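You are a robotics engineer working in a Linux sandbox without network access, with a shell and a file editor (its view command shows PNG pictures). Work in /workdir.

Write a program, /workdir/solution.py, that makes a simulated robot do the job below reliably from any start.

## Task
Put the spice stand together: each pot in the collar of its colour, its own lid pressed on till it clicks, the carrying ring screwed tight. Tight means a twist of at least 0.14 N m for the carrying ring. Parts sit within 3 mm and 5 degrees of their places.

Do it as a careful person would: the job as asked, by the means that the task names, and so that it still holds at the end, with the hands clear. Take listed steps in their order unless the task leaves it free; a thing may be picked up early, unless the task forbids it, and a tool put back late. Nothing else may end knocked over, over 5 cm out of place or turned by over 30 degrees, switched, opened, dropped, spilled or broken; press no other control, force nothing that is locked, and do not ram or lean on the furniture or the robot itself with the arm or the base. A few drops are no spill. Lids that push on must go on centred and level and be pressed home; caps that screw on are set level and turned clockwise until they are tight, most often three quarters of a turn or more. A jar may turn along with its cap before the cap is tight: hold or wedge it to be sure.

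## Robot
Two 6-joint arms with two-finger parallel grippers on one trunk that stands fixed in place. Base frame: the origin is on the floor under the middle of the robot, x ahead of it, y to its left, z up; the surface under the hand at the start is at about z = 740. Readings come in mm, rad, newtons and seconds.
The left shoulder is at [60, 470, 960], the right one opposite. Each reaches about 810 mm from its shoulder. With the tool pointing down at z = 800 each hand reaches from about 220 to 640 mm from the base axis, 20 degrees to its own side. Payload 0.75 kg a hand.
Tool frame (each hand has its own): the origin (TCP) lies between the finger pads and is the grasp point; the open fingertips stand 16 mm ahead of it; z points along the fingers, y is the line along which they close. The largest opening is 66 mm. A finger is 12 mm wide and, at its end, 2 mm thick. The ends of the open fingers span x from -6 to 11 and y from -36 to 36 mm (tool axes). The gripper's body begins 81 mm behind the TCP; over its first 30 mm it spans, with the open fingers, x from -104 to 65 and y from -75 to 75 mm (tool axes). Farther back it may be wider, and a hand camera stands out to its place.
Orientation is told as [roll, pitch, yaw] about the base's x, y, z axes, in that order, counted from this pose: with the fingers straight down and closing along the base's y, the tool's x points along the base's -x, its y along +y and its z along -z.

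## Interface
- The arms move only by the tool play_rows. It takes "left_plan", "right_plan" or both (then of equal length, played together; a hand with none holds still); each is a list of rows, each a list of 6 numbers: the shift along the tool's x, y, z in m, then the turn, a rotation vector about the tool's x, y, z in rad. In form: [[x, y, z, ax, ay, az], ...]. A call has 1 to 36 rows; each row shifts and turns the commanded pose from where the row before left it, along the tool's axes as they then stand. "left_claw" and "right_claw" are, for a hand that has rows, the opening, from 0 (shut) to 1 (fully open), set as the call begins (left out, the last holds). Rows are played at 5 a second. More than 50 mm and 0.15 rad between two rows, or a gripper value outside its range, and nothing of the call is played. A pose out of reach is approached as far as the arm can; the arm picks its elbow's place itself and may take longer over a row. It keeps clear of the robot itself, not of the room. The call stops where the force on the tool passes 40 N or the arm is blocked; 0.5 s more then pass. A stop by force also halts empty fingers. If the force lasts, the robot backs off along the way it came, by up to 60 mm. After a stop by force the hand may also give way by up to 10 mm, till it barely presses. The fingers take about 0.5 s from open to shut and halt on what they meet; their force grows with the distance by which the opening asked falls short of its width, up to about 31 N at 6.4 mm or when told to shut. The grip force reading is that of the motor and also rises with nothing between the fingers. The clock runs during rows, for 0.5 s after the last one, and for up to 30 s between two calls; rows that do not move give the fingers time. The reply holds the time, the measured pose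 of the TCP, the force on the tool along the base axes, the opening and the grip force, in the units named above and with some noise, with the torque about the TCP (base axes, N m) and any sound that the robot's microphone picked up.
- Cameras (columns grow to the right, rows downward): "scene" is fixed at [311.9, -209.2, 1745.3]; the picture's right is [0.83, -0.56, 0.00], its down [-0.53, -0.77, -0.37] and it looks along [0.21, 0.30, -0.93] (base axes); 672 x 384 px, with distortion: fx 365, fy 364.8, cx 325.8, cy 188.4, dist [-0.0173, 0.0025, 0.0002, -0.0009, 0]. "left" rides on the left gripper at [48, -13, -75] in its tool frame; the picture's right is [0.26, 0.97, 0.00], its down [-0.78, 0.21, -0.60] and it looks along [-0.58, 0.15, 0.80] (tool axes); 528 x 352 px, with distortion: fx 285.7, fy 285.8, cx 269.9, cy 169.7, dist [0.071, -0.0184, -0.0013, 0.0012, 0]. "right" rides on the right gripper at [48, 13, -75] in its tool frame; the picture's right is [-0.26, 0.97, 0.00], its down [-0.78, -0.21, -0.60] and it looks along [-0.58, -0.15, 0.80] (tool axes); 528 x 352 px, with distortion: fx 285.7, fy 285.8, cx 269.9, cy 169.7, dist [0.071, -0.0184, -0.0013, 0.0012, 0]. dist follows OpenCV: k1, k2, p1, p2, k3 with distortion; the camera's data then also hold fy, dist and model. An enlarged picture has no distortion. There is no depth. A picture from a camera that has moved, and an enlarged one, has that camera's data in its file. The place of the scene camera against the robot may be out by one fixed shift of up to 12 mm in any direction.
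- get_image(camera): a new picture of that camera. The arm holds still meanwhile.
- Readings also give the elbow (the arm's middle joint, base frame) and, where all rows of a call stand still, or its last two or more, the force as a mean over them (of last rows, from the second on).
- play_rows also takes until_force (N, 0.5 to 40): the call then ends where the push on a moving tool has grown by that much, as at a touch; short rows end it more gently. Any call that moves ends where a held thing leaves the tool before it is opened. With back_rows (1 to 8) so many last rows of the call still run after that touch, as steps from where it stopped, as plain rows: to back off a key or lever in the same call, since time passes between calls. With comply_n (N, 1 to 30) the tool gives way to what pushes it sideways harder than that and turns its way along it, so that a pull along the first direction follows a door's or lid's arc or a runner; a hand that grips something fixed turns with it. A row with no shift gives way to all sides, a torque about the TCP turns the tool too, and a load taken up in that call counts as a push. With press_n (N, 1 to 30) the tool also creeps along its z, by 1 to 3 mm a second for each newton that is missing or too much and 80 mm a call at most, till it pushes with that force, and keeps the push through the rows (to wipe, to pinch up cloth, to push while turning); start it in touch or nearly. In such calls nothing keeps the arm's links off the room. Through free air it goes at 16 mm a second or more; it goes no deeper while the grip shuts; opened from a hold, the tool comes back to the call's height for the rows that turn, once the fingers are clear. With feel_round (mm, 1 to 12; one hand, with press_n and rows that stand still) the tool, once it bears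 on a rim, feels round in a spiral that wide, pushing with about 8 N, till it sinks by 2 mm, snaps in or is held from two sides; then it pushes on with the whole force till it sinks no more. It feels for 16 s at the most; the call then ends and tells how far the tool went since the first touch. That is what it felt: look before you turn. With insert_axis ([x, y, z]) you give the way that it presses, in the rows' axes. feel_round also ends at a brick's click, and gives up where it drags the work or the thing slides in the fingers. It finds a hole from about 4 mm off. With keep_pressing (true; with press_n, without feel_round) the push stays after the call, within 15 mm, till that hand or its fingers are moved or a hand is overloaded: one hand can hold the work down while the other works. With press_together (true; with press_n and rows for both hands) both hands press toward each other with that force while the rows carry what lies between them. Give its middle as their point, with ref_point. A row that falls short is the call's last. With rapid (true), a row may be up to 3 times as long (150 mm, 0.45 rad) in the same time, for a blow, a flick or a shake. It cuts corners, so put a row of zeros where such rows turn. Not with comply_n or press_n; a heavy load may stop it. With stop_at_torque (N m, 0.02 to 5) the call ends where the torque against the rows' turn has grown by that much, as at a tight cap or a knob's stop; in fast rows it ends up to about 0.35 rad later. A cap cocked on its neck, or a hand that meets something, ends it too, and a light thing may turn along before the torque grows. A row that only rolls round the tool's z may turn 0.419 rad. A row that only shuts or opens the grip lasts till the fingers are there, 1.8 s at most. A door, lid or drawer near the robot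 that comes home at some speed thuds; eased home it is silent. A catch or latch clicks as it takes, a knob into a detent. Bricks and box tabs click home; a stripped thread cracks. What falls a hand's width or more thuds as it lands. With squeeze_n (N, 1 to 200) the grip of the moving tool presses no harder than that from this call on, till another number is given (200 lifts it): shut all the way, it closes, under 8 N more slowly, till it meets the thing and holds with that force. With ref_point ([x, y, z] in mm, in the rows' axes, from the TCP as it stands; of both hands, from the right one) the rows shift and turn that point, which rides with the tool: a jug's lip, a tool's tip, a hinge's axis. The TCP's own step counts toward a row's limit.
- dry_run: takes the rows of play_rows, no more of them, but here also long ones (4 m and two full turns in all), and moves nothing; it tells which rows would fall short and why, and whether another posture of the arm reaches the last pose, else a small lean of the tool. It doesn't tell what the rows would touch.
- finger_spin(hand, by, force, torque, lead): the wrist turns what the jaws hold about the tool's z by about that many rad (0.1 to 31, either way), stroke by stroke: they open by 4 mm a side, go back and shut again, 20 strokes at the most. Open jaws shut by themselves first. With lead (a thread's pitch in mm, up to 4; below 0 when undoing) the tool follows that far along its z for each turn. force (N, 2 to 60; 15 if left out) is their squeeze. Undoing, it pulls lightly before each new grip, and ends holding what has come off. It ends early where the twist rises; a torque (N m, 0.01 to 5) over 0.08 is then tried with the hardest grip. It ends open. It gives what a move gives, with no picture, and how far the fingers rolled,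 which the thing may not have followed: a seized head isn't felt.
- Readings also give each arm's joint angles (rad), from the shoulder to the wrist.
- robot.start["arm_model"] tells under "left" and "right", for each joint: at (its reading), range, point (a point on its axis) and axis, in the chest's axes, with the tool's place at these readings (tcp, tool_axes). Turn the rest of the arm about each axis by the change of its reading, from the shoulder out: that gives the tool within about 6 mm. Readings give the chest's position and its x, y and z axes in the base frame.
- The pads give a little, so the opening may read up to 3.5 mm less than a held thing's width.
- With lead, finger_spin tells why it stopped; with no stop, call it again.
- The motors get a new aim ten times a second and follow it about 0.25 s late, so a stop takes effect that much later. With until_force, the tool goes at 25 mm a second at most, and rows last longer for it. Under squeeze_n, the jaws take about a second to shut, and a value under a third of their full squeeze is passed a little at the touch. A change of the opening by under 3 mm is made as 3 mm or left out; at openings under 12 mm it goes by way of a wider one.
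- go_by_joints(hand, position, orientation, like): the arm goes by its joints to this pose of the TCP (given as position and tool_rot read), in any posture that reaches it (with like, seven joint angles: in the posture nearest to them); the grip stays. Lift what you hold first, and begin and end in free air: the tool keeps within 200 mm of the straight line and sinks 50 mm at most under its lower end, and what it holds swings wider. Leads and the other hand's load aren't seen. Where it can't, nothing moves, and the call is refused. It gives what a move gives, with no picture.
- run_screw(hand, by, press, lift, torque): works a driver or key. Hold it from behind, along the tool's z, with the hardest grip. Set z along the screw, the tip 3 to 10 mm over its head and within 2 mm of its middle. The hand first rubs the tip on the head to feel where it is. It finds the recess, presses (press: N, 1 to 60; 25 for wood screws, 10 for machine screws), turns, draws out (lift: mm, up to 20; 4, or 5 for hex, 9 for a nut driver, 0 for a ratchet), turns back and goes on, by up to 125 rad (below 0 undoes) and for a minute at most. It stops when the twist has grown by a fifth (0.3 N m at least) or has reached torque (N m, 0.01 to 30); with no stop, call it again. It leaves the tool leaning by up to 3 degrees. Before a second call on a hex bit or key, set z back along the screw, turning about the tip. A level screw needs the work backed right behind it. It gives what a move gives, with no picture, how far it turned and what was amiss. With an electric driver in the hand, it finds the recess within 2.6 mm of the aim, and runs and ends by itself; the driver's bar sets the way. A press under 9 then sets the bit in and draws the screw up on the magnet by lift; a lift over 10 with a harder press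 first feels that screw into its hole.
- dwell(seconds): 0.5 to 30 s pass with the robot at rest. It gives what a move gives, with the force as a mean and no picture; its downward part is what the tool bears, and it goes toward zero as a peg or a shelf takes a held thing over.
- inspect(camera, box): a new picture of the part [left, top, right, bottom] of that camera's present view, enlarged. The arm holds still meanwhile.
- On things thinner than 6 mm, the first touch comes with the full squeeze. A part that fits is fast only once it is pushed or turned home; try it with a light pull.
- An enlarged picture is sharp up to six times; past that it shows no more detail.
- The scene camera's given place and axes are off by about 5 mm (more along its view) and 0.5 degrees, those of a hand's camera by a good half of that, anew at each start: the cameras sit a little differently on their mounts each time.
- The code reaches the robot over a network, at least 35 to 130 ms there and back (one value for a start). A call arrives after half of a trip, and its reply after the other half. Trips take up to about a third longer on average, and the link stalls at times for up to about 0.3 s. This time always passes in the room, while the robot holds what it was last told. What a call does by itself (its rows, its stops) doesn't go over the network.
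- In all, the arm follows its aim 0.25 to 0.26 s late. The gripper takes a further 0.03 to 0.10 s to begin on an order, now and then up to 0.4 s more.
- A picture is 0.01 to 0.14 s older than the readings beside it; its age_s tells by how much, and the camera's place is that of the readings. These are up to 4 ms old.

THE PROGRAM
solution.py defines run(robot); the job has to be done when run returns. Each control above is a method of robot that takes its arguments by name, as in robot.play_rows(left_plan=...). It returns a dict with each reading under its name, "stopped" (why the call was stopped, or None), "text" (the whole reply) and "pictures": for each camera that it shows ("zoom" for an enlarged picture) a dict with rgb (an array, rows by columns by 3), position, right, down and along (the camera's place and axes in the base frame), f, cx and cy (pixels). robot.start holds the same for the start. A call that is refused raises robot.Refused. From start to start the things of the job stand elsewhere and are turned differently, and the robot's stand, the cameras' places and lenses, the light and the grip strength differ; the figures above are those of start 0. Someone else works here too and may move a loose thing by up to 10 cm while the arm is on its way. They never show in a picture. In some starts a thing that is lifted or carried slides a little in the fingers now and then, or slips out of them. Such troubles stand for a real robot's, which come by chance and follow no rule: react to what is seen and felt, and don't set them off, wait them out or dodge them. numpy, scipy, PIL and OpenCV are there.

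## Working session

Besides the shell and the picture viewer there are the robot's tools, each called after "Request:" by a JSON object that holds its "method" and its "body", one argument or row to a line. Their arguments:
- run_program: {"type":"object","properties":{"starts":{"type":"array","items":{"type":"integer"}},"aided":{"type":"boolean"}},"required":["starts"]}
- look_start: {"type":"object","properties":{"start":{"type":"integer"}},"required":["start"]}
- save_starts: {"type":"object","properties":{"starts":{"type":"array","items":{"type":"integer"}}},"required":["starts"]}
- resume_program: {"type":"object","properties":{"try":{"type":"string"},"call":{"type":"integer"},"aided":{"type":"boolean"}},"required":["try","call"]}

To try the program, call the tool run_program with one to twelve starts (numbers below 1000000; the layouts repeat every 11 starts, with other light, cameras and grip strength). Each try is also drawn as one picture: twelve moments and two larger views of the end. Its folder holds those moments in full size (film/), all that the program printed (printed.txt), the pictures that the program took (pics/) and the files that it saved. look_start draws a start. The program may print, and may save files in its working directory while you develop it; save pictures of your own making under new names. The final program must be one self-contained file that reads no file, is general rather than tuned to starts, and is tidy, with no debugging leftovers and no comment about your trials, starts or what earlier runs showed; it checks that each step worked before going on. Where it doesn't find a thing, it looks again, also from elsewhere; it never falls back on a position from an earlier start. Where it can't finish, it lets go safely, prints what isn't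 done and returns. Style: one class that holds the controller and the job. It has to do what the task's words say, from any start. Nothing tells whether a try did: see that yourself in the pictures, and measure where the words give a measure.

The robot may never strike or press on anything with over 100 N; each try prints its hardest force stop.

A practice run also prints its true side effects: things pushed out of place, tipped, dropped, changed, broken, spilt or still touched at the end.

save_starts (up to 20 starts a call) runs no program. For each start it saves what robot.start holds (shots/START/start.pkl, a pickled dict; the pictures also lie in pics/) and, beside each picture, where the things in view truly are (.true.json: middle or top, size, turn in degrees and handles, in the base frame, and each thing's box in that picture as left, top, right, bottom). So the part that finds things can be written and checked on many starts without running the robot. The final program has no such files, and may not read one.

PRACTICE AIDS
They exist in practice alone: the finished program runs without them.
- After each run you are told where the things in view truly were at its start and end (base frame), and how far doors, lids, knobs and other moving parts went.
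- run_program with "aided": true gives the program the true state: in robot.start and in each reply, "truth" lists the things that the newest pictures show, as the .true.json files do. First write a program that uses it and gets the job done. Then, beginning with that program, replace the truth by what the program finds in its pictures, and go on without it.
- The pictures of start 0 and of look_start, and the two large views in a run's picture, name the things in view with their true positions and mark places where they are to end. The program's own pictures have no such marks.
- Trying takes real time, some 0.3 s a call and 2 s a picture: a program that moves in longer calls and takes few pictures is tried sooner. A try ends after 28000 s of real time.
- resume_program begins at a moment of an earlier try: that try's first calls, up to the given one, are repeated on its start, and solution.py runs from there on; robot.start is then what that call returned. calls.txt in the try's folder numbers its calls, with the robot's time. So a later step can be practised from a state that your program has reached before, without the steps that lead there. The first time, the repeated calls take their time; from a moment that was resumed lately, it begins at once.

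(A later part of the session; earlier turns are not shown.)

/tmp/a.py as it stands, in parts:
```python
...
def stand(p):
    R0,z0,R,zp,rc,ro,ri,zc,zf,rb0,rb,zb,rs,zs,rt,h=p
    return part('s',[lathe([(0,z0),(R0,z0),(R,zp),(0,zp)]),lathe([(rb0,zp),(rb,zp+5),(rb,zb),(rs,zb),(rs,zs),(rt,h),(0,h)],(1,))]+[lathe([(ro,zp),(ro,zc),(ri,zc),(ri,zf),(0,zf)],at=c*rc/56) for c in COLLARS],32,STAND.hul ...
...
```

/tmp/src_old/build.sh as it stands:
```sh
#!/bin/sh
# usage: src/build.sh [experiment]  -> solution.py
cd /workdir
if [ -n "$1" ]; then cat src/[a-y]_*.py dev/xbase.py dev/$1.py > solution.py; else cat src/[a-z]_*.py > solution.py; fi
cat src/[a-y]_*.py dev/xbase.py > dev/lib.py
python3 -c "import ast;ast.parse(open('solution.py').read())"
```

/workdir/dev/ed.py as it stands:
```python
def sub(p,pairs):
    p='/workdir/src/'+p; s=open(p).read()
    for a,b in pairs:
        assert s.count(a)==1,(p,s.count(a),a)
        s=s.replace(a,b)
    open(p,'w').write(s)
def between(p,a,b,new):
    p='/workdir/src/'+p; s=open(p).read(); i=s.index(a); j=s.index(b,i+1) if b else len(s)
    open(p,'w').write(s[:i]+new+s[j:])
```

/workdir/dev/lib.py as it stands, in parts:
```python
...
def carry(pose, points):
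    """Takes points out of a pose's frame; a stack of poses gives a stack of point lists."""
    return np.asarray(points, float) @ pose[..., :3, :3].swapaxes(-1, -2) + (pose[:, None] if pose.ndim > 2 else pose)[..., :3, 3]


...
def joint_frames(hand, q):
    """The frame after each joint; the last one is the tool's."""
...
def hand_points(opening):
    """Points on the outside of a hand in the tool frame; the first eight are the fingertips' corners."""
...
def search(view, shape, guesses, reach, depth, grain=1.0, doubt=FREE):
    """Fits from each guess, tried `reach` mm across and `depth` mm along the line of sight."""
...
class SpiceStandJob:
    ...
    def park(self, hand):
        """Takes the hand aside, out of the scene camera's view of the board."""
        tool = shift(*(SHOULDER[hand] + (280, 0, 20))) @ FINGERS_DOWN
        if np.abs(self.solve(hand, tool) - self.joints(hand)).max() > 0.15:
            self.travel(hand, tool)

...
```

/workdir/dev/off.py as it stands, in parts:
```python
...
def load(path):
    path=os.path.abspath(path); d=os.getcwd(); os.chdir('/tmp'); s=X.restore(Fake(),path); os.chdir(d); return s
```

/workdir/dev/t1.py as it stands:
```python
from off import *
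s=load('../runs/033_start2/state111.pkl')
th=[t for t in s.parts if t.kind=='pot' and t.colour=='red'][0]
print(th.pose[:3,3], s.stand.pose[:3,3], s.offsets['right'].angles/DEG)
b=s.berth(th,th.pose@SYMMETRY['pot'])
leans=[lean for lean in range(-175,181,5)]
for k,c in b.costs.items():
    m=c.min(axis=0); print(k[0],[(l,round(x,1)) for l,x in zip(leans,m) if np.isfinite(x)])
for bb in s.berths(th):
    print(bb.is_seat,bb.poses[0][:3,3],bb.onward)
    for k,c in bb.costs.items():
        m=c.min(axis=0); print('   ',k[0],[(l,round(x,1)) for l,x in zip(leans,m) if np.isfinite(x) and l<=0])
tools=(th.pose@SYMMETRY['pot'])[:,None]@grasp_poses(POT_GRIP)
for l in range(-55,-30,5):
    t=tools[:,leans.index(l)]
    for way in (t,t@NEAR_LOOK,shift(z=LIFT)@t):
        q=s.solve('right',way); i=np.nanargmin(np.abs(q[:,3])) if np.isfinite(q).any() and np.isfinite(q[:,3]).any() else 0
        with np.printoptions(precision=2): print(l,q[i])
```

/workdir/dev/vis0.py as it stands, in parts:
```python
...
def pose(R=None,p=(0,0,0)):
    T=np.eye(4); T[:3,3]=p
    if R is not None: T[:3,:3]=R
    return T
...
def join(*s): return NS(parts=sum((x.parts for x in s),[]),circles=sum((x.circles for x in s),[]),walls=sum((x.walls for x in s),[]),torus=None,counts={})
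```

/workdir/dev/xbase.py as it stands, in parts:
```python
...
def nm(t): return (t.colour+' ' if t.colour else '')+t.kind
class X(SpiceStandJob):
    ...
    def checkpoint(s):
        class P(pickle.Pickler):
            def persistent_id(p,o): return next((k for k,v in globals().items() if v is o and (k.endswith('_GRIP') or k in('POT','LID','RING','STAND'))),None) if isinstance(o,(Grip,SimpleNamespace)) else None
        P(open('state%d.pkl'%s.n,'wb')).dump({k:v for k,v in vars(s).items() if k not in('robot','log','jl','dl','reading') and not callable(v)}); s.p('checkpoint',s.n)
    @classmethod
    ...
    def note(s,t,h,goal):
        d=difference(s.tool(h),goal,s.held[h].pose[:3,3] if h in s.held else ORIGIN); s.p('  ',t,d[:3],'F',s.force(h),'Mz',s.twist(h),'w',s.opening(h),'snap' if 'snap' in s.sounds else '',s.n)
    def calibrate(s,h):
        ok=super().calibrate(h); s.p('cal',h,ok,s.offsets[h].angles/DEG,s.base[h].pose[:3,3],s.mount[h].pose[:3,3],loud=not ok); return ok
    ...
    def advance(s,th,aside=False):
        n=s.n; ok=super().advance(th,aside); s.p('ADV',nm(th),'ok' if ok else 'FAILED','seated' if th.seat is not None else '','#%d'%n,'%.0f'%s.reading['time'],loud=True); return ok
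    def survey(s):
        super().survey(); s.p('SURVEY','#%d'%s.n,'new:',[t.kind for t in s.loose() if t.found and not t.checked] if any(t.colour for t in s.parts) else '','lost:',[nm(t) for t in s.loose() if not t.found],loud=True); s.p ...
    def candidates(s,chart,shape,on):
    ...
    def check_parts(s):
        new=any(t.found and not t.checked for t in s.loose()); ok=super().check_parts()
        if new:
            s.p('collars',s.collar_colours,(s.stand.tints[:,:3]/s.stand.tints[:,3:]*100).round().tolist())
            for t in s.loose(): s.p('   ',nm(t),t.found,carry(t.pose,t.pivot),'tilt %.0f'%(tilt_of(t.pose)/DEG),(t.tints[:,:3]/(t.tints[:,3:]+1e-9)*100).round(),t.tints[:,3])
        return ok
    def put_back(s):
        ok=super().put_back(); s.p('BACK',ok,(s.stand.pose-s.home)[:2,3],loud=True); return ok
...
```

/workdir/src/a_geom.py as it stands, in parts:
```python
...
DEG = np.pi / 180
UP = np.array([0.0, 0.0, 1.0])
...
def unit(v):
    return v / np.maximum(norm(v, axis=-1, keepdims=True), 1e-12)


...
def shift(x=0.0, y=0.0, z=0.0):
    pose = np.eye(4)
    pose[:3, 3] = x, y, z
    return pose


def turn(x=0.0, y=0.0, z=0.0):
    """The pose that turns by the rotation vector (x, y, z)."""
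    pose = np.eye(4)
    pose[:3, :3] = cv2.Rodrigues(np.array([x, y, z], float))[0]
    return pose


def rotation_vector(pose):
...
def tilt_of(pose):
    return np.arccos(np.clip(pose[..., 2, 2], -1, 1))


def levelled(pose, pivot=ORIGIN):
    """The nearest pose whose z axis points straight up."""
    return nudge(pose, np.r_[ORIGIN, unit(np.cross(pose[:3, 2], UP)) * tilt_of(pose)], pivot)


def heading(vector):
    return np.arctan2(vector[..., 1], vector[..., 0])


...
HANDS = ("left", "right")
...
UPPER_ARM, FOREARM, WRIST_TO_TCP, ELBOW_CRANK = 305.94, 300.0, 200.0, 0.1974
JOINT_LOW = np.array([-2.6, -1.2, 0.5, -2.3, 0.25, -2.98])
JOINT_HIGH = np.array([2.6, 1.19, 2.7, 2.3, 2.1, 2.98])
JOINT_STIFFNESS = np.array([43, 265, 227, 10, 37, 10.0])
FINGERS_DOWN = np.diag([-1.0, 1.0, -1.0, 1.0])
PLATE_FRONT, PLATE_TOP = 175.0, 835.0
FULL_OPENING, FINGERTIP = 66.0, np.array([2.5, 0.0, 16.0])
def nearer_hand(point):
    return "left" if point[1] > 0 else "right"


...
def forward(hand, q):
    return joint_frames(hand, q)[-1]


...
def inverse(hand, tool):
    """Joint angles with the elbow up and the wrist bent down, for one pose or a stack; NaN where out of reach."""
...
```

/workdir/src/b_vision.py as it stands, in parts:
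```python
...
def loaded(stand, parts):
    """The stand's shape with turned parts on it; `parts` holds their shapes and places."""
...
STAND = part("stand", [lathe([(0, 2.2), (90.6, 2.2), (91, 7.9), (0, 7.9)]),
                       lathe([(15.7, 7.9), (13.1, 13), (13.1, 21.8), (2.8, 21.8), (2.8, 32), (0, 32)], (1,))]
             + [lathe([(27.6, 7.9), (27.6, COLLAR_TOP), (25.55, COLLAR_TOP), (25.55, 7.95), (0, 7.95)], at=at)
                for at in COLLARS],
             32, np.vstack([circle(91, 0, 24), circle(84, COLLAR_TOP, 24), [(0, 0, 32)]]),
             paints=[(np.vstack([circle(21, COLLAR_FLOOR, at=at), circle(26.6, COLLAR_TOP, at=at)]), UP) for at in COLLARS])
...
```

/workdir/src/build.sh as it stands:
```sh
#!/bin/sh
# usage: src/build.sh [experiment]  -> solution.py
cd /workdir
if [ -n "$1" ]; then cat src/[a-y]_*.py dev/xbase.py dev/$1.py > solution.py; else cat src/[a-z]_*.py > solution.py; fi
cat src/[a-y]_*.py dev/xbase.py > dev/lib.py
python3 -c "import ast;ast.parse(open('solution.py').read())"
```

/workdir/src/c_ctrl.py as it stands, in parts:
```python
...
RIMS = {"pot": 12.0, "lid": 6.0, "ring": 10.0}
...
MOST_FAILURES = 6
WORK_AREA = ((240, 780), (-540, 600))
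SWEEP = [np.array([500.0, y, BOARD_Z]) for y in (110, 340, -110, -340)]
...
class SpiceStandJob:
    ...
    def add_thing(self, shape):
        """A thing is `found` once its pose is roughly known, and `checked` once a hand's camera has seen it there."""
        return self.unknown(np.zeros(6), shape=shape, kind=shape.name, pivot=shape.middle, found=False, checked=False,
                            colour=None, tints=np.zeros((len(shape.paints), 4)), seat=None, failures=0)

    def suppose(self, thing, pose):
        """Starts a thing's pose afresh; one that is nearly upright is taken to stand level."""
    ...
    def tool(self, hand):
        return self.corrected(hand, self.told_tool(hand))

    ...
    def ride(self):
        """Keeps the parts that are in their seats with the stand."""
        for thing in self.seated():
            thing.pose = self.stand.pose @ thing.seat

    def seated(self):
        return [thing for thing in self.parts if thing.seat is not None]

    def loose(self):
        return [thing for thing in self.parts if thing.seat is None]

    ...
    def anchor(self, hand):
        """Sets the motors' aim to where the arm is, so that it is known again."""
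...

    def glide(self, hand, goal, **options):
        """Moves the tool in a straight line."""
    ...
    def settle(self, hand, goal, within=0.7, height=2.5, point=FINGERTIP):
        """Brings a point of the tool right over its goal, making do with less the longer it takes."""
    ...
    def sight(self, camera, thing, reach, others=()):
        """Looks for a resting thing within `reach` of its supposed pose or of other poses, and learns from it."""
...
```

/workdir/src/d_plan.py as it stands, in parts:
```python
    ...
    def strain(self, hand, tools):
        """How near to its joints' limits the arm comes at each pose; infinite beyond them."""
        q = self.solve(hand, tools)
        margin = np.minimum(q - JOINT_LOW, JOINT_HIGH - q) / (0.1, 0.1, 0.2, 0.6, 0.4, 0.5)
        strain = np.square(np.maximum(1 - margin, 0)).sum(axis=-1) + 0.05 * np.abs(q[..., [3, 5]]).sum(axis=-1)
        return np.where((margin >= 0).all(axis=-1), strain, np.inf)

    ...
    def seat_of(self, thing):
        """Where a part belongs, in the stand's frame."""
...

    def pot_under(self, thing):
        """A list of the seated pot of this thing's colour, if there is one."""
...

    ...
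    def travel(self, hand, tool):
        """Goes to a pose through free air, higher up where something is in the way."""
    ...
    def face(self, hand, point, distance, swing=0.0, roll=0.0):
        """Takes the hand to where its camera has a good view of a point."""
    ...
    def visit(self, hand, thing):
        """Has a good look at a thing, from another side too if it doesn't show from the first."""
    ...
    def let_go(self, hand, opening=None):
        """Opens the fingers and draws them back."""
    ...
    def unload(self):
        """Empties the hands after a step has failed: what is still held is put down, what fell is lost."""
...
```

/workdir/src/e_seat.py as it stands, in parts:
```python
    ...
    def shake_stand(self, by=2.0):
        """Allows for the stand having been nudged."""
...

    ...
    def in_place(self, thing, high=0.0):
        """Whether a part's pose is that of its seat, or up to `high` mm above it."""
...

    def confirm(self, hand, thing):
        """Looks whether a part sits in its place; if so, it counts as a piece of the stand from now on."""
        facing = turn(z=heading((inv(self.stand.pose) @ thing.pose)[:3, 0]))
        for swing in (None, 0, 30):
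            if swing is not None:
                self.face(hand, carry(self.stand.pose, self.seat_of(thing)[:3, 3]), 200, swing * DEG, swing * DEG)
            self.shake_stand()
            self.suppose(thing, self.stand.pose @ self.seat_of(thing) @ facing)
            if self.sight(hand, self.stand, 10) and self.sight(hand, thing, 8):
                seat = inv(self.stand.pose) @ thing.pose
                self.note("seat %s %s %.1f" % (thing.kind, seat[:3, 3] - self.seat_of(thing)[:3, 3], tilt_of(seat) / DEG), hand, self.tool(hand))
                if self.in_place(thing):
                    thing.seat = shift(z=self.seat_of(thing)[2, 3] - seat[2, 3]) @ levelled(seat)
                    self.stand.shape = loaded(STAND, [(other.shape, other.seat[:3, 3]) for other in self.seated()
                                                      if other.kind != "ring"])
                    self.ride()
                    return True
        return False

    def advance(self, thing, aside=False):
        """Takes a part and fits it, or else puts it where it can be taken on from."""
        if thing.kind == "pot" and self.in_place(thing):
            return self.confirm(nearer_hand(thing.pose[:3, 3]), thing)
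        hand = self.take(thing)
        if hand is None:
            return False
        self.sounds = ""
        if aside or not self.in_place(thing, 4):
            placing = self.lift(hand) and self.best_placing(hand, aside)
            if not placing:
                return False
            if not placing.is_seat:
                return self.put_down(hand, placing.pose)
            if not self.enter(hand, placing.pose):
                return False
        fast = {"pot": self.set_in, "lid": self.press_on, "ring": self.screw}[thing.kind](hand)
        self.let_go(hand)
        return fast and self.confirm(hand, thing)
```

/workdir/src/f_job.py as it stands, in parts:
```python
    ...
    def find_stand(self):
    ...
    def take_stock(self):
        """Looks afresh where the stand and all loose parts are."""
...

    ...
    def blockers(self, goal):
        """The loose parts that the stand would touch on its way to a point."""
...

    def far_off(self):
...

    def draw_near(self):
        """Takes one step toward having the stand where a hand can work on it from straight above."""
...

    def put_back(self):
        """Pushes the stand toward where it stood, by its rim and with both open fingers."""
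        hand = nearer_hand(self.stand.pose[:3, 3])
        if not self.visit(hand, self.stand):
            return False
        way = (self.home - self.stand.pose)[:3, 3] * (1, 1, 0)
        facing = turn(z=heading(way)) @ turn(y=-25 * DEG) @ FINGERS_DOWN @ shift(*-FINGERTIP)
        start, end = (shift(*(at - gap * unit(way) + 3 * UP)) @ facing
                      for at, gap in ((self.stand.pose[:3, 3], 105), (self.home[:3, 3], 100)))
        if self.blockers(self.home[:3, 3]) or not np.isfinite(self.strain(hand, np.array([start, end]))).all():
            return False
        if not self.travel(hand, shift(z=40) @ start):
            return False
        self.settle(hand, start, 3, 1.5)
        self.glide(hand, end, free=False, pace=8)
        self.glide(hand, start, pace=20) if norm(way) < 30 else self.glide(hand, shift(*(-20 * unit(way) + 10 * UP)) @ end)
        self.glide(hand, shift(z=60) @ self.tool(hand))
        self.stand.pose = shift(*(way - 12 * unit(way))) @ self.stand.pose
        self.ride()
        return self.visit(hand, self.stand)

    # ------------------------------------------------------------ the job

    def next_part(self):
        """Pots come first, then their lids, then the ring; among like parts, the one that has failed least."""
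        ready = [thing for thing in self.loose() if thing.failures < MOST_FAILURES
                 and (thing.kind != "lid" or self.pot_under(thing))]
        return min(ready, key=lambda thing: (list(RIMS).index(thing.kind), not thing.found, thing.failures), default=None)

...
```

```bash
cd /workdir; ls -la --time-style=full-iso runs/033_start*/printed.txt runs/033_start*/state2*.pkl | head; awk '/ADV blue pot ok  #137/{f=1} f' runs/033_start0/detail.txt | cut -c1-200 | head -14; grep -n "tighten\|stroke" runs/033_start{0,2,4}/detail.txt | cut -d: -f3 | cut -c1-100
```

```text
-rw-r--r-- 1 agent agent     559 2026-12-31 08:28:02.549640842 +0000 runs/033_start0/printed.txt
-rw-r--r-- 1 agent agent 9555831 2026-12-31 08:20:18.081621251 +0000 runs/033_start0/state211.pkl
-rw-r--r-- 1 agent agent 9557377 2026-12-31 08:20:51.841622675 +0000 runs/033_start0/state240.pkl
-rw-r--r-- 1 agent agent 9550251 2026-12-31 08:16:20.259699804 +0000 runs/033_start0/state25.pkl
-rw-r--r-- 1 agent agent 9553367 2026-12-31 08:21:17.941623776 +0000 runs/033_start0/state261.pkl
-rw-r--r-- 1 agent agent 9562986 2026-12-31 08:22:02.425625652 +0000 runs/033_start0/state299.pkl
-rw-r--r-- 1 agent agent     766 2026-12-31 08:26:17.157636396 +0000 runs/033_start2/printed.txt
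-rw-r--r-- 1 agent agent 9558293 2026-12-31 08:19:46.398063656 +0000 runs/033_start2/state209.pkl
-rw-r--r-- 1 agent agent 9559816 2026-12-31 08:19:54.436327615 +0000 runs/033_start2/state225.pkl
-rw-r--r-- 1 agent agent 9561337 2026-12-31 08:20:02.315990861 +0000 runs/033_start2/state241.pkl
ADV blue pot ok  #137 238
checkpoint 160
   t45 #163 l <locate blue pot 0.76 e210 [ 0.9 -1.4  0.4] tilt 0.4
   t46 #166 l <grip blue pot 0.04 e-110 [ 7.3 -3.2  2.5] tilt 3.6
NO GRIP blue pot 166
ADV blue pot FAILED  #160 251
checkpoint 167
   t47 #169 s <locate stand 0.81 e1510 [-0.1  0.1  0.5] tilt 0.2
   cand pot False 5s [(197, [594.0, 282.0, 765.0], 1), (153, [273.0, 46.0, 769.0], 1), (104, [493.0, 444.0, 761.0], 1), (101, [442.0, -145.0, 768.0], 7), (98, [511.0, 339.0, 762.0], 1), (93, [416.0, -
SURVEY #180 new: ['pot'] lost: []
    [('p', [273.0, 46.0, 769.0], 0)]
   t48 #182 l <locate blue pot 0.78 e225 [ -0.1   2.9 -11. ] tilt 0.4
collars ['green', 'blue', 'white', 'red'] [[-14.0, 25.0, -11.0], [-19.0, -7.0, 25.0], [7.0, 2.0, -9.0], [52.0, -20.0, -31.0]]
    blue pot True [272.4  49.4 758.9] tilt 0 [[-4. -9. 14.]] [2.4]
   stroke [0.5 2.3 1.7] F [-8.7  7.1 10.2] Mz 0.06 w 38.1  474
   stroke [-2.2  1.4  0.6] F [-6.9  4.6 -1.5] Mz 0.05 w 4.5  483
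   stroke [-0.7  0.7  1. ] F [-3.5  2.2  7.8] Mz 0.04 w 4.2  492
   stroke [-1.2  1.4  0.8] F [ 2.3 -1.3 -0.2] Mz 0.05 w 4.2  500
   stroke [-3.   1.9 -1.9] F [-2.6  1.2  7.2] Mz 0.05 w 3.8  508
   stroke [-1.6  0.5 -1. ] F [ 1.2 -1.4 -0.2] Mz 0.14 w 4.2  516
   stroke [0.2 0.2 1.5] F [-6.5  4.5 -1.1] Mz -0.16 w 6.3  523
   tighten [0. 0. 0.] F [-5.5  3.8  6. ] Mz 0.27 w 6.3  525
   tighten [0. 0. 0.] F [-5.6  4.5  6.1] Mz 0.26 w 6.3  526
   tighten [0. 0. 0.] F [-5.7  4.3  5.1] Mz 0.27 w 6.3  527
   tighten [0. 0. 0.] F [ 9.2 -6.3 12.9] Mz 0.28 w 6.3  528
   tighten [0. 0. 0.] F [-5.8  3.3  3.7] Mz 0.31 w 6.3  529
   tighten [0. 0. 0.] F [ 8.7 -6.4 11.8] Mz 0.43 w 6.6  530
   stroke [1.2 4.  1.1] F [-1.4  2.8 10.7] Mz 0.07 w 38.4  459
   stroke [-1.   1.5 -0.1] F [-9.7  4.8  5.6] Mz 0.02 w 4.0  469
   stroke [-1.1  0.8 -0.5] F [ 7.1 -6.4 12.4] Mz 0.01 w 4.0  479
   stroke [-1.2  1.2  0.2] F [ 8.  -7.7  7.7] Mz 0.04 w 4.4  488
   stroke [-1.4  0.6  1. ] F [-5.8  3.6  0.3] Mz 0.05 w 6.4  498
   stroke [-2.4  0.5  0.2] F [-6.5  4.   0.3] Mz -0.11 w 4.4  508
   tighten [0. 0. 0.] F [ 7.4 -6.  10.7] Mz 0.27 w 4.0  510
   tighten [0. 0. 0.] F [ 7.3 -5.7  9.9] Mz 0.25 w 4.0  511
   tighten [0. 0. 0.] F [ 6.5 -4.8 10.1] Mz 0.29 w 4.0  512
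   stroke [ 0.3 -0.   0.7] F [-6.3  4.5  0.8] Mz 0.03 w 4.4  519
   tighten [0. 0. 0.] F [ 6.1 -5.8  9.4] Mz 0.48 w 4.8  521
   stroke [-2.3 -0.3  2.2] F [-5.4  1.9  0.3] Mz 0.05 w 38.2  527
   stroke [-4.8  5.3 -0.9] F [ 5.9 -4.3  4.6] Mz 0.05 w 4.3  536
   stroke [-2.9  1.2  0.3] F [ 2.2 -3.8 -0.1] Mz 0.02 w 4.3  546
   stroke [-3.6  1.9 -4.1] F [-5.2  3.8  5. ] Mz 0.06 w 3.2  554
   stroke [-3.5  2.1 -0.6] F [-7.3  5.5 -0.1] Mz 0.03 w 4.3  563
   stroke [-0.4 -0.8  0.4] F [-4.7  5.2 -4.4] Mz -0.23 w 4.3  571
   tighten [0. 0. 0.] F [ 5.7 -5.6 10.4] Mz 0.26 w 4.0  573
   tighten [0. 0. 0.] F [ 4.4 -4.6  9. ] Mz 0.25 w 4.0  574
   tighten [0. 0. 0.] F [ 8.5 -8.2  8.8] Mz 0.23 w 3.6  575
   tighten [0. 0. 0.] F [ 3.7 -3.4  4.7] Mz 0.29 w 3.6  576
   tighten [0. 0. 0.] F [ 3.8 -4.6  7.9] Mz 0.49 w 4.0  577
```

```bash
cd /workdir; cat > dev/x10.py <<'E'

def run(robot):
    s=X(robot); rng=np.random.default_rng(0); out=[]
    for h in HANDS: s.anchor(h)
    for h in HANDS: s.park(h)
    for h in HANDS: s.anchor(h)
    n=0
    while n<260:
        h=HANDS[n%2]; sg=1 if h=='right' else -1
        p=np.array([rng.uniform(200,380),sg*rng.uniform(-350,200),rng.uniform(760,900)])
        T=shift(*p)@turn(z=rng.uniform(-1.6,1.6))@turn(y=-rng.uniform(0,55)*DEG)@FINGERS_DOWN@turn(z=rng.uniform(-3,3))
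        q=inverse(h,T)
        if not((q>JOINT_LOW)&(q<JOINT_HIGH)).all(): continue
        n+=1
        qs=np.linspace(s.aim[h],q,37); P=[forward(h,x) for x in qs]
        rows=[np.r_[m[:3,3]/1000,rotation_vector(m)].tolist() for m in (inv(a)@b for a,b in zip(P[:-1],P[1:]))]
        try: t=robot.dry_run(**{h+'_plan':rows})['text']
        except robot.Refused as e: t='REF '+str(e)
        out.append((h,qs,t))
    pickle.dump(out,open('dry.pkl','wb'))
    for t in sorted(set(o[2] for o in out),key=len)[::25]: print(t[:400])
E
src/build.sh x10
```

```text
(no output)
```

Request:
{"method": "run_program", "body": {
  "starts": [4],
  "aided": true
}}

```text
start 4: the program ran to its end; ended at 44 s after 266 calls; force stops 0; side effects: none; picture: runs/034_start4/film.png
truly, at the start (base frame, mm): round spice stand middle [560.0, 25.0, 766.0], turned -90.0 degrees; red spice pot middle [588.0, 205.0, 769.0], turned 55.0 degrees; green spice pot middle [690.0, 214.0, 769.0], turned -137.0 degrees; blue spice pot middle [530.0, -207.0, 769.0], turned 93.0 degrees; white spice pot middle [600.0, 297.0, 769.0], turned 139.0 degrees; red pot lid middle [430.0, 181.0, 764.0], turned 148.0 degrees; green pot lid middle [487.0, -288.0, 764.0], turned -24.0 degrees; blue pot lid middle [437.0, 281.0, 764.0], turned 49.0 degrees; white pot lid middle [439.0, -178.0, 764.0], turned 57.0 degrees; carrying ring middle [614.0, -292.0, 759.0], turned 154.0 degrees; grey felt board middle [560.0, 25.0, 750.0], turned -90.0 degrees
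truly, at the end (base frame, mm): round spice stand middle [560.0, 25.0, 766.0], turned -90.0 degrees; red spice pot middle [588.0, 205.0, 769.0], turned 55.0 degrees; green spice pot middle [690.0, 214.0, 769.0], turned -137.0 degrees; blue spice pot middle [530.0, -207.0, 769.0], turned 93.0 degrees; white spice pot middle [600.0, 297.0, 769.0], turned 139.0 degrees; red pot lid middle [430.0, 181.0, 764.0], turned 148.0 degrees; green pot lid middle [487.0, -288.0, 764.0], turned -24.0 degrees; blue pot lid middle [437.0, 281.0, 764.0], turned 49.0 degrees; white pot lid middle [439.0, -178.0, 764.0], turned 57.0 degrees; carrying ring middle [614.0, -292.0, 759.0], turned 154.0 degrees
every row is in reach
right hand would fall short: row 36 (row 36: the arm would meet the robot's body; short by 11.0 mm and 0.035 rad; no clear posture reaches the last pose from here; it does with the tool turned by [0.052, 0.262, 0.035] rad about the base axes)
```

```bash
cd /workdir/dev; cat > t2.py <<'E'
from lib import *
import re
out=pickle.load(open('../runs/034_start4/dry.pkl','rb'))
ok=[];bad=[]
for h,qs,t in out:
    m=re.search(r'row (\d+): ([^;]*)',t)
    sg=np.array([1,1 if h=='right' else -1,1])
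    if m:
        k=int(m.group(1)); F=joint_frames(h,qs[k]); P=carry(F[-1],hand_points(66)); i=P[:,0].argmin()
        print(h[0],k,m.group(2)[-12:],'q1 %.2f'%qs[k][0],'wrist',F[4][:3,3]*sg,'tcp',F[5][:3,3]*sg,'minx',P[i]*sg,hand_points(66)[i])
    else:
        F=joint_frames(h,qs[-1]); P=carry(F[-1],hand_points(66)); i=P[:,0].argmin(); ok.append(np.r_[F[4][:3,3]*sg,P[i]*sg])
ok=np.array(ok); ok=ok[np.abs(ok[:,1])<200]; print(ok[ok[:,0].argsort()][:14])
E
python3 t2.py | cut -c1-170 | head -70
```

```text
r 36 robot's body q1 1.26 wrist [210.7  -5.5 923.9] tcp [ 253.9 -117.5  764. ] minx [ 132.1 -104.5  890.7] [-104.  -45. -135.]
l 36 robot's body q1 -1.23 wrist [ 199.5  -74.5 1000.2] tcp [207.3  52.6 846. ] minx [125.8  11.1 912.7] [ 25.  75. -81.]
l 33 robot's body q1 -1.19 wrist [ 192.3 -138.1  984.6] tcp [ 234.1 -165.9  791. ] minx [ 131.5 -125.7  985.2] [  40.  -45. -215.]
r 35 robot's body q1 1.08 wrist [ 229.  -153.1  974.8] tcp [ 241.8 -142.6  775.5] minx [ 157.9 -151.8  850.9] [ 25.  75. -81.]
l 34 robot's body q1 -1.29 wrist [203.3  26.7 985.6] tcp [244.9 -48.1 804.8] minx [148.6  54.9 977.9] [ -40.  -45. -215.]
l 36 robot's body q1 -1.53 wrist [ 82.6 117.1 969.1] tcp [234.3 124.6 839. ] minx [ 32.2 125.8 933.9] [ -40.   45. -215.]
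r 36 robot's body q1 1.05 wrist [ 190.3 -241.8 1017. ] tcp [ 227.4 -240.4  820.5] minx [ 137.2 -260.6  885.8] [-25. -75. -81.]
r 35 robot's body q1 1.21 wrist [ 165.  -187.6  983.1] tcp [ 226.  -310.4  837.6] minx [ 115.6 -158.9  958.8] [ -40.   45. -215.]
l 34 robot's body q1 -1.22 wrist [207.9 -62.1 962.6] tcp [254.1  -2.3 777.4] minx [154.4 -33.2 974.8] [  40.  -45. -215.]
r 36 robot's body q1 1.46 wrist [ 105.2  -67.1 1002.8] tcp [ 221.4 -115.2  847.3] minx [ 49.4 -89.4 987.3] [  40.   45. -215.]
l 35 robot's body q1 -1.36 wrist [ 127.8 -156.9  976. ] tcp [ 269.1 -152.5  834.5] minx [  76.5 -173.8  945.4] [ -40.   45. -215.]
l 35 robot's body q1 -1.25 wrist [ 206.2  -31.2 1003. ] tcp [237.  -20.6 805.7] minx [141.8  57.4 931.8] [-104.  -45. -135.]
r 34 robot's body q1 1.38 wrist [160.1  41.8 980.9] tcp [271.   54.6 814.9] minx [105.3  65.7 964.2] [ -40.   45. -215.]
l 35 robot's body q1 -1.29 wrist [216.   73.7 969.8] tcp [250.6  65.3 772.9] minx [159.1  60.  839.4] [ 25. -75. -81.]
l 34 robot's body q1 -1.08 wrist [ 231.6 -151.6  995.8] tcp [ 234.1 -150.6  795.8] minx [133.8 -95.6 929.9] [-104.  -45. -135.]
l 34 robot's body q1 -0.83 wrist [ 212.3 -304.6  950.7] tcp [ 222.6 -191.3  786.3] minx [ 148.5 -228.5  841.1] [ 66.  25. -70.]
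l 36 robot's body q1 -1.18 wrist [ 139.3 -278.2  927.1] tcp [ 297.2 -310.6  808.6] minx [  95.5 -315.7  904.2] [  40.  -45. -215.]
r 30 robot's body q1 1.01 wrist [ 216.5 -222.4  972. ] tcp [ 239.2 -342.1  813.4] minx [ 155.7 -210.1  973. ] [  40.   45. -215.]
r 36 robot's body q1 1.24 wrist [ 179.4 -125.1 1002. ] tcp [200.7 -65.7 812.2] minx [123.4 -77.8 873.5] [ 66.  25. -70.]
l 35 robot's body q1 -0.98 wrist [ 206.5 -250.9  975.1] tcp [ 217.2 -230.   776.5] minx [ 143.  -236.1  842.4] [ 66. -25. -70.]
l 33 robot's body q1 -1.39 wrist [ 124.5 -119.3  998.8] tcp [ 237.2 -149.1  836.2] minx [  68.2 -154.5  886.2] [-104.   45. -135.]
l 27 robot's body q1 -1.10 wrist [ 211.7 -169.   955.8] tcp [ 280.2 -290.9  812.7] minx [ 142.5 -186.   846.3] [-104.  -45. -135.]
l 34 robot's body q1 -1.34 wrist [180.7  33.1 968.4] tcp [290.3  65.3 804.2] minx [121.5  53.7 853.7] [-104.  -45. -135.]
l 34 robot's body q1 -1.20 wrist [238.7 -11.5 980.6] tcp [239.7  -7.1 780.6] minx [160.9   1.  861.4] [-25. -75. -81.]
l 36 robot's body q1 -1.28 wrist [ 165.3 -113.  1020.8] tcp [ 221.4 -142.7  831.1] minx [ 101.5 -199.9  947. ] [-104.   45. -135.]
r 36 robot's body q1 1.52 wrist [ 85.8  66.8 981.6] tcp [215.1 -16.7 853.9] minx [ 34.5  32.4 975.6] [  40.   45. -215.]
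l 33 robot's body q1 -1.33 wrist [175.1   7.5 966.9] tcp [313.3  53.3 829.7] minx [127.3 -13.7 933.5] [ -40.  -45. -215.]
r 33 robot's body q1 1.33 wrist [ 144.6 -127.9  964.3] tcp [ 268.7 -212.   832. ] minx [  90.6 -156.9  954.7] [ -40.  -45. -215.]
l 35 robot's body q1 -1.23 wrist [ 184.4 -124.6 1015.6] tcp [ 231.2 -126.4  821.1] minx [ 123.2 -114.1 1016.2] [  40.   45. -215.]
r 35 robot's body q1 1.32 wrist [ 185.6   26.7 1000.9] tcp [229.7  53.  807.6] minx [ 132.9   58.5 1008.7] [  40.  -45. -215.]
r 33 robot's body q1 1.29 wrist [184.9 -44.  973.9] tcp [253.9 -69.6 787.9] minx [125.2 -29.2 965.9] [ -40.   45. -215.]
l 34 robot's body q1 -1.29 wrist [198.6   4.2 968.1] tcp [243.6 -43.7 779.2] minx [108.  -50.6 891.6] [-104.   45. -135.]
l 36 robot's body q1 -1.26 wrist [193.7 -57.2 991.7] tcp [235.9 -32.  797.9] minx [ 135.6 -132.6  902.3] [-104.   45. -135.]
r 34 robot's body q1 1.30 wrist [177.7 -39.  963.6] tcp [275.6  -8.7 791.9] minx [121.7 -59.  945.6] [  40.   45. -215.]
r 34 robot's body q1 1.18 wrist [ 153.8 -241.9  959.5] tcp [ 255.1 -166.3  804.5] minx [  94.3 -232.5  944.6] [  40.   45. -215.]
l 36 robot's body q1 -1.30 wrist [180.7 -35.8 982.3] tcp [231.6 -63.3 790.9] minx [ 91.5 -19.2 888.3] [-104.  -45. -135.]
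r 34 robot's body q1 1.41 wrist [144.8  38.5 943.8] tcp [248.1 -57.1 801.7] minx [ 85.5  26.  930.2] [  40.  -45. -215.]
l 36 robot's body q1 -1.27 wrist [ 195.1  -36.5 1000.9] tcp [216.   50.7 822.2] minx [130.8  34.2 894.7] [ 25. -75. -81.]
l 36 robot's body q1 -1.36 wrist [164.9  29.5 978.7] tcp [ 208.5 -122.   855.6] minx [ 90.  -77.5 978.2] [-104.   45. -135.]
r 35 robot's body q1 1.43 wrist [ 142.3   93.8 1002. ] tcp [229.4 154.6 832.6] minx [ 68.8 136.8 902.9] [-104.   45. -135.]
r 33 robot's body q1 1.19 wrist [ 169.9 -197.7  987.7] tcp [ 250.8 -198.2  804.9] minx [ 108.8 -200.   977.1] [  40.   45. -215.]
r 31 robot's body q1 1.34 wrist [ 131.2 -166.9  963.7] tcp [ 275.6 -169.2  825.2] minx [  81.1 -187.6  933.4] [ -40.  -45. -215.]
l 36 robot's body q1 -1.33 wrist [ 154.1  -88.1 1012.8] tcp [222.1 -74.7 825.2] minx [  98.8 -115.6 1006.7] [  40.  -45. -215.]
l 35 robot's body q1 -1.37 wrist [153.2 -23.2 943.6] tcp [253.2 106.1 828.3] minx [ 99.8   5.8 955.8] [ -40.  -45. -215.]
r 36 robot's body q1 1.36 wrist [ 173.2   63.  1000.3] tcp [240.   69.9 811.9] minx [107.1 130.7 910.3] [-104.   45. -135.]
[[  64.1 -159.1 1020.4   23.5 -121.3  992.6]
 [  86.7 -133.7  970.9   47.4 -178.   952.4]
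 [  93.6  -12.4 1012.7   48.6   30.1 1016.9]
 [ 101.9  -47.5  983.2   60.7   -2.   973.8]
 [ 106.8 -130.7 1011.9   53.  -100.2 1007.4]
 [ 114.9   -2.5 1003.5   66.8  -24.8  971.3]
 [ 134.2   15.9  998.    79.5   26.7  879.8]
 [ 135.9   25.2 1055.6   75.    31.5 1045.5]
 [ 136.5   20.1 1013.2   94.2   64.9 1006.5]
 [ 139.8 -167.8  998.4   90.1 -201.  1014.9]
 [ 142.8  -98.9 1017.5   73.  -184.9  948.3]
 [ 146.4  -99.8 1001.8   96.4 -111.3  966.9]
 [ 152.6   56.9 1032.    70.5  -17.5  962.8]
 [ 154.1   57.1 1011.8  105.9   27.6  986.1]]
```

```bash
cd /workdir/dev; cat > t2.py <<'E'
from lib import *
import re
out=pickle.load(open('../runs/034_start4/dry.pkl','rb'))
ok=[];bad=[]
for h,qs,t in out:
    m=re.search(r'row (\d+): ([^;]*)',t)
    if m:
        k=int(m.group(1)); bad.append(forward(h,qs[k])); ok.append(forward(h,qs[k-1]))
    else: ok.append(forward(h,qs[-1]))
bad.append(forward('right',np.array([1.419,0.733,1.501,-0.956,1.117,2.053])))
ok=np.array(ok);bad=np.array(bad)
def cl(T,f,t):
    P=carry(T,hand_points(66)); return np.maximum(P[...,0]-f,P[...,2]-t).min(axis=1)
for f,t in((175,835),(190,850),(200,860),(200,880),(210,880),(210,900),(220,900),(230,900)):
    print(f,t,'bad missed',(cl(bad,f,t)>0).sum(),'/',len(bad),'max',cl(bad,f,t).max().round(),'ok excluded',(cl(ok,f,t)<0).sum(),'/',len(ok), cl(bad[-1:],f,t))
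E
python3 t2.py
```

```text
175 835 bad missed 13 / 46 max 7.0 ok excluded 12 / 260 [5.5]
190 850 bad missed 0 / 46 max -8.0 ok excluded 83 / 260 [-9.5]
200 860 bad missed 0 / 46 max -18.0 ok excluded 110 / 260 [-19.5]
200 880 bad missed 0 / 46 max -19.0 ok excluded 132 / 260 [-19.5]
210 880 bad missed 0 / 46 max -29.0 ok excluded 141 / 260 [-29.5]
210 900 bad missed 0 / 46 max -29.0 ok excluded 159 / 260 [-29.5]
220 900 bad missed 0 / 46 max -39.0 ok excluded 168 / 260 [-39.5]
230 900 bad missed 0 / 46 max -49.0 ok excluded 177 / 260 [-49.5]
```

```bash
cd /workdir/dev; cat > e1.py <<'E'
from ed import *
sub('a_geom.py',[("JOINT_LOW = np.array([-2.6, -1.2, 0.5, -2.3, 0.25, -2.98])","JOINT_LOW = np.array([-2.6, -1.2, 0.5, -2.3, 0.14, -2.98])"),
("JOINT_HIGH = np.array([2.6, 1.19, 2.7, 2.3, 2.1, 2.98])","JOINT_HIGH = np.array([2.6, 1.21, 2.7, 2.3, 2.1, 2.98])"),
("PLATE_FRONT, PLATE_TOP = 175.0, 835.0","PLATE_FRONT, PLATE_TOP = 195.0, 855.0")])
sub('c_ctrl.py',[("WORK_AREA = ((240, 780), (-540, 600))","WORK_AREA = ((210, 780), (-540, 600))"),
('''        """A thing is `found` once its pose is roughly known, and `checked` once a hand's camera has seen it there."""''',
'''        """A thing is `found` once its pose is roughly known, and `checked` once a hand's camera has seen it there.

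        A part is `fast` once it has been pushed or turned home, and has a `seat` once it was seen to sit there.
        """'''),
("colour=None, tints=np.zeros((len(shape.paints), 4)), seat=None, failures=0)","colour=None, tints=np.zeros((len(shape.paints), 4)), fast=False, seat=None, failures=0)"),
])
sub('d_plan.py',[("(0.1, 0.1, 0.2, 0.6, 0.4, 0.5)\n        strain = np.square(np.maximum(1 - margin, 0)).sum(axis=-1)",
"(0.15, 0.15, 0.25, 0.8, 0.6, 0.6)\n        strain = 2 * np.square(np.maximum(1 - margin, 0)).sum(axis=-1)")])
between('e_seat.py','    def confirm(self','    def advance(self','''    def assign_seat(self, thing, seat):
        """Counts a part as a piece of the stand from now on, or, with None, no longer."""
        thing.seat = seat
        self.stand.shape = loaded(STAND, [(other.shape, other.seat[:3, 3]) for other in self.seated() if other.kind != "ring"])
        self.ride()

    def confirm(self, hand, thing):
        """Looks whether a part sits in its place."""
        facing = turn(z=heading((inv(self.stand.pose) @ thing.pose)[:3, 0]))
        for swing in (None, 0, 30):
            if swing is not None:
                self.face(hand, carry(self.stand.pose, self.seat_of(thing)[:3, 3]), 200, swing * DEG, swing * DEG)
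            self.shake_stand()
            self.suppose(thing, self.stand.pose @ self.seat_of(thing) @ facing)
            if self.sight(hand, self.stand, 10) and self.sight(hand, thing, 8):
                seat = inv(self.stand.pose) @ thing.pose
                self.note("seat %s %s %.1f" % (thing.kind, seat[:3, 3] - self.seat_of(thing)[:3, 3], tilt_of(seat) / DEG), hand, self.tool(hand))
                if self.in_place(thing):
                    self.assign_seat(thing, shift(z=self.seat_of(thing)[2, 3] - seat[2, 3]) @ levelled(seat))
                    return True
        thing.checked = False
        return False

    def audit(self):
        """Looks whether the fitted parts still sit in their places; a lid in its place vouches for its pot."""
        hand, fitted = nearer_hand(self.stand.pose[:3, 3]), self.seated()
        if not self.visit(hand, self.stand):
            return False
        for thing in reversed(fitted):
            if thing.kind != "pot" or not any(other.kind == "lid" and other.colour == thing.colour for other in self.seated()):
                self.assign_seat(thing, None)
                self.confirm(hand, thing)
        return len(self.seated()) == len(fitted)

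''')
sub('e_seat.py',[('''        if thing.kind == "pot" and self.in_place(thing):
            return self.confirm(nearer_hand(thing.pose[:3, 3]), thing)
''','''        if self.in_place(thing) and (thing.fast or thing.kind == "pot"):
            hand = nearer_hand(self.stand.pose[:3, 3])
            return self.visit(hand, self.stand) and self.confirm(hand, thing)
'''),
('''        fast = {"pot": self.set_in, "lid": self.press_on, "ring": self.screw}[thing.kind](hand)
        self.let_go(hand)
        return fast and self.confirm(hand, thing)''','''        thing.fast = {"pot": self.set_in, "lid": self.press_on, "ring": self.screw}[thing.kind](hand)
        self.let_go(hand)
        return thing.fast and self.confirm(hand, thing)'''),
('''        if aside or not self.in_place(thing, 4):
''','''        if aside or not self.in_place(thing, 4):
            thing.fast = False
''')])
between('f_job.py','    def put_back(self','    # ------------------------------------------------------------ the job','''    def put_back(self):
        """Pushes the stand toward where it stood, by its rim and with both open fingers."""
        hand = nearer_hand(self.stand.pose[:3, 3])
        if not self.visit(hand, self.stand):
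            return False
        way = (self.home - self.stand.pose)[:3, 3] * (1, 1, 0)
        facing = turn(z=heading(way)) @ turn(y=-22 * DEG) @ FINGERS_DOWN @ shift(*-FINGERTIP)
        start, end = (shift(*(at - gap * unit(way) + 4 * UP)) @ facing
                      for at, gap in ((self.stand.pose[:3, 3], 105), (self.home[:3, 3], 98)))
        if self.blockers(self.home[:3, 3]) or not np.isfinite(self.strain(hand, np.array([start, end]))).all():
            return False
        if not self.travel(hand, shift(z=40) @ start):
            return False
        self.settle(hand, start, 3, 1.5)
        self.glide(hand, end, free=False, pace=8)
        self.stand.pose = shift(*(way - 10 * unit(way))) @ self.stand.pose
        self.ride()
        self.glide(hand, shift(*(10 * UP - 20 * unit(way))) @ end, rest=0)
        self.glide(hand, shift(*(70 * UP - 25 * unit(way))) @ end)
        return self.visit(hand, self.stand)

''')
between('f_job.py','    def next_part(self',None,'''    def on_stand(self, thing):
        return norm((carry(thing.pose, thing.pivot) - self.stand.pose[:3, 3])[:2]) < 100

    def next_part(self):
        """Pots come first, then their lids, then the ring; among like parts, one that is in the others' way."""
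        ready = [thing for thing in self.loose() if thing.failures < MOST_FAILURES
                 and (thing.kind != "lid" or self.pot_under(thing))]
        return min(ready, default=None, key=lambda thing: (list(RIMS).index(thing.kind), not thing.found,
                                                           not self.on_stand(thing), thing.failures))

    def assemble(self):
        """Works on one part after another, and takes stock anew whenever a step has gone wrong."""
        in_doubt = True
        for _ in range(80):
            self.step_done()
            if in_doubt:
                self.take_stock()
            self.check_parts()
            thing = self.next_part()
            if thing is None:
                return
            if self.far_off() and self.stand.failures < 4:
                thing, done = self.stand, self.draw_near()
            else:
                done = thing.found and self.advance(thing)
            in_doubt = not done
            if in_doubt:
                thing.failures += 1
                self.unload()
                if thing.failures == 2 and self.seated():
                    self.audit()

    def step_done(self):
        pass

    def strayed(self):
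        return norm((self.stand.pose - self.home)[:2, 3])

    def work(self):
        for hand in HANDS:
            self.anchor(hand)
        if self.find_stand():
            self.back_line = self.stand.pose[0, 3] + 178
            self.calibrate("left")
            self.calibrate("right")
            self.home = self.stand.pose.copy()
            self.finish()

    def finish(self):
        for _ in range(3):
            self.assemble()
            for _ in range(3):
                if self.strayed() > 35:
                    self.put_back()
            if self.audit():
                break

    def run(self):
        try:
            self.work()
        except self.robot.Refused as refusal:
            print("The robot refused a move:", refusal)
            self.unload()
        for hand in HANDS:
            self.park(hand)
        undone = [" ".join(filter(None, (thing.colour, thing.kind))) for thing in self.loose()]
        print("Not in place: " + ", ".join(undone) if undone else "The spice stand is put together.")
''')
open('/workdir/src/z_run.py','w').write('''

def run(robot):
    SpiceStandJob(robot).run()
''')
E
python3 e1.py; cd ..; python3 - <<'E'
s=open('dev/xbase.py').read()
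s=s.replace("'#%d'%n,'%.0f'%s.reading['time'],loud=True); return ok","'#%d'%n,'%.0f'%s.reading['time'],loud=not ok); return ok")
s=s.replace("[nm(t) for t in s.loose() if not t.found],loud=True)","[nm(t) for t in s.loose() if not t.found],loud=s.n>50 or not all(t.found for t in s.parts))")
s=s.replace("    def put_back(s):","    def audit(s):\n        ok=super().audit(); s.p('AUDIT',ok,s.n,loud=not ok); return ok\n    def put_back(s):")
s=s.replace("if k not in('robot','log','jl','dl','reading') and not callable(v)})","if k not in('robot','log','jl','dl','reading') and not callable(v)}|{'lens':{c:SimpleNamespace(**{k:v for k,v in vars(l).items() if k not in('rgb','tones')}) for c,l in s.lens.items()}})")
open('dev/xbase.py','w').write(s)
E
src/build.sh x9; cd dev; python3 t1.py | head -3 | cut -c1-200; rm -f ../runs/03[12]*/state*.pkl; df -h /workdir | tail -1
```

```text
[670.2 -46.5 750.1] [516.1 129.7 750. ] [-0.3  0.1 -0.5  1.4  0.6 -0.4]
left []
right [(-50, np.float64(8.6)), (50, np.float64(10.1))]
/dev/vda        252G  3.4G   78G   5% /
```

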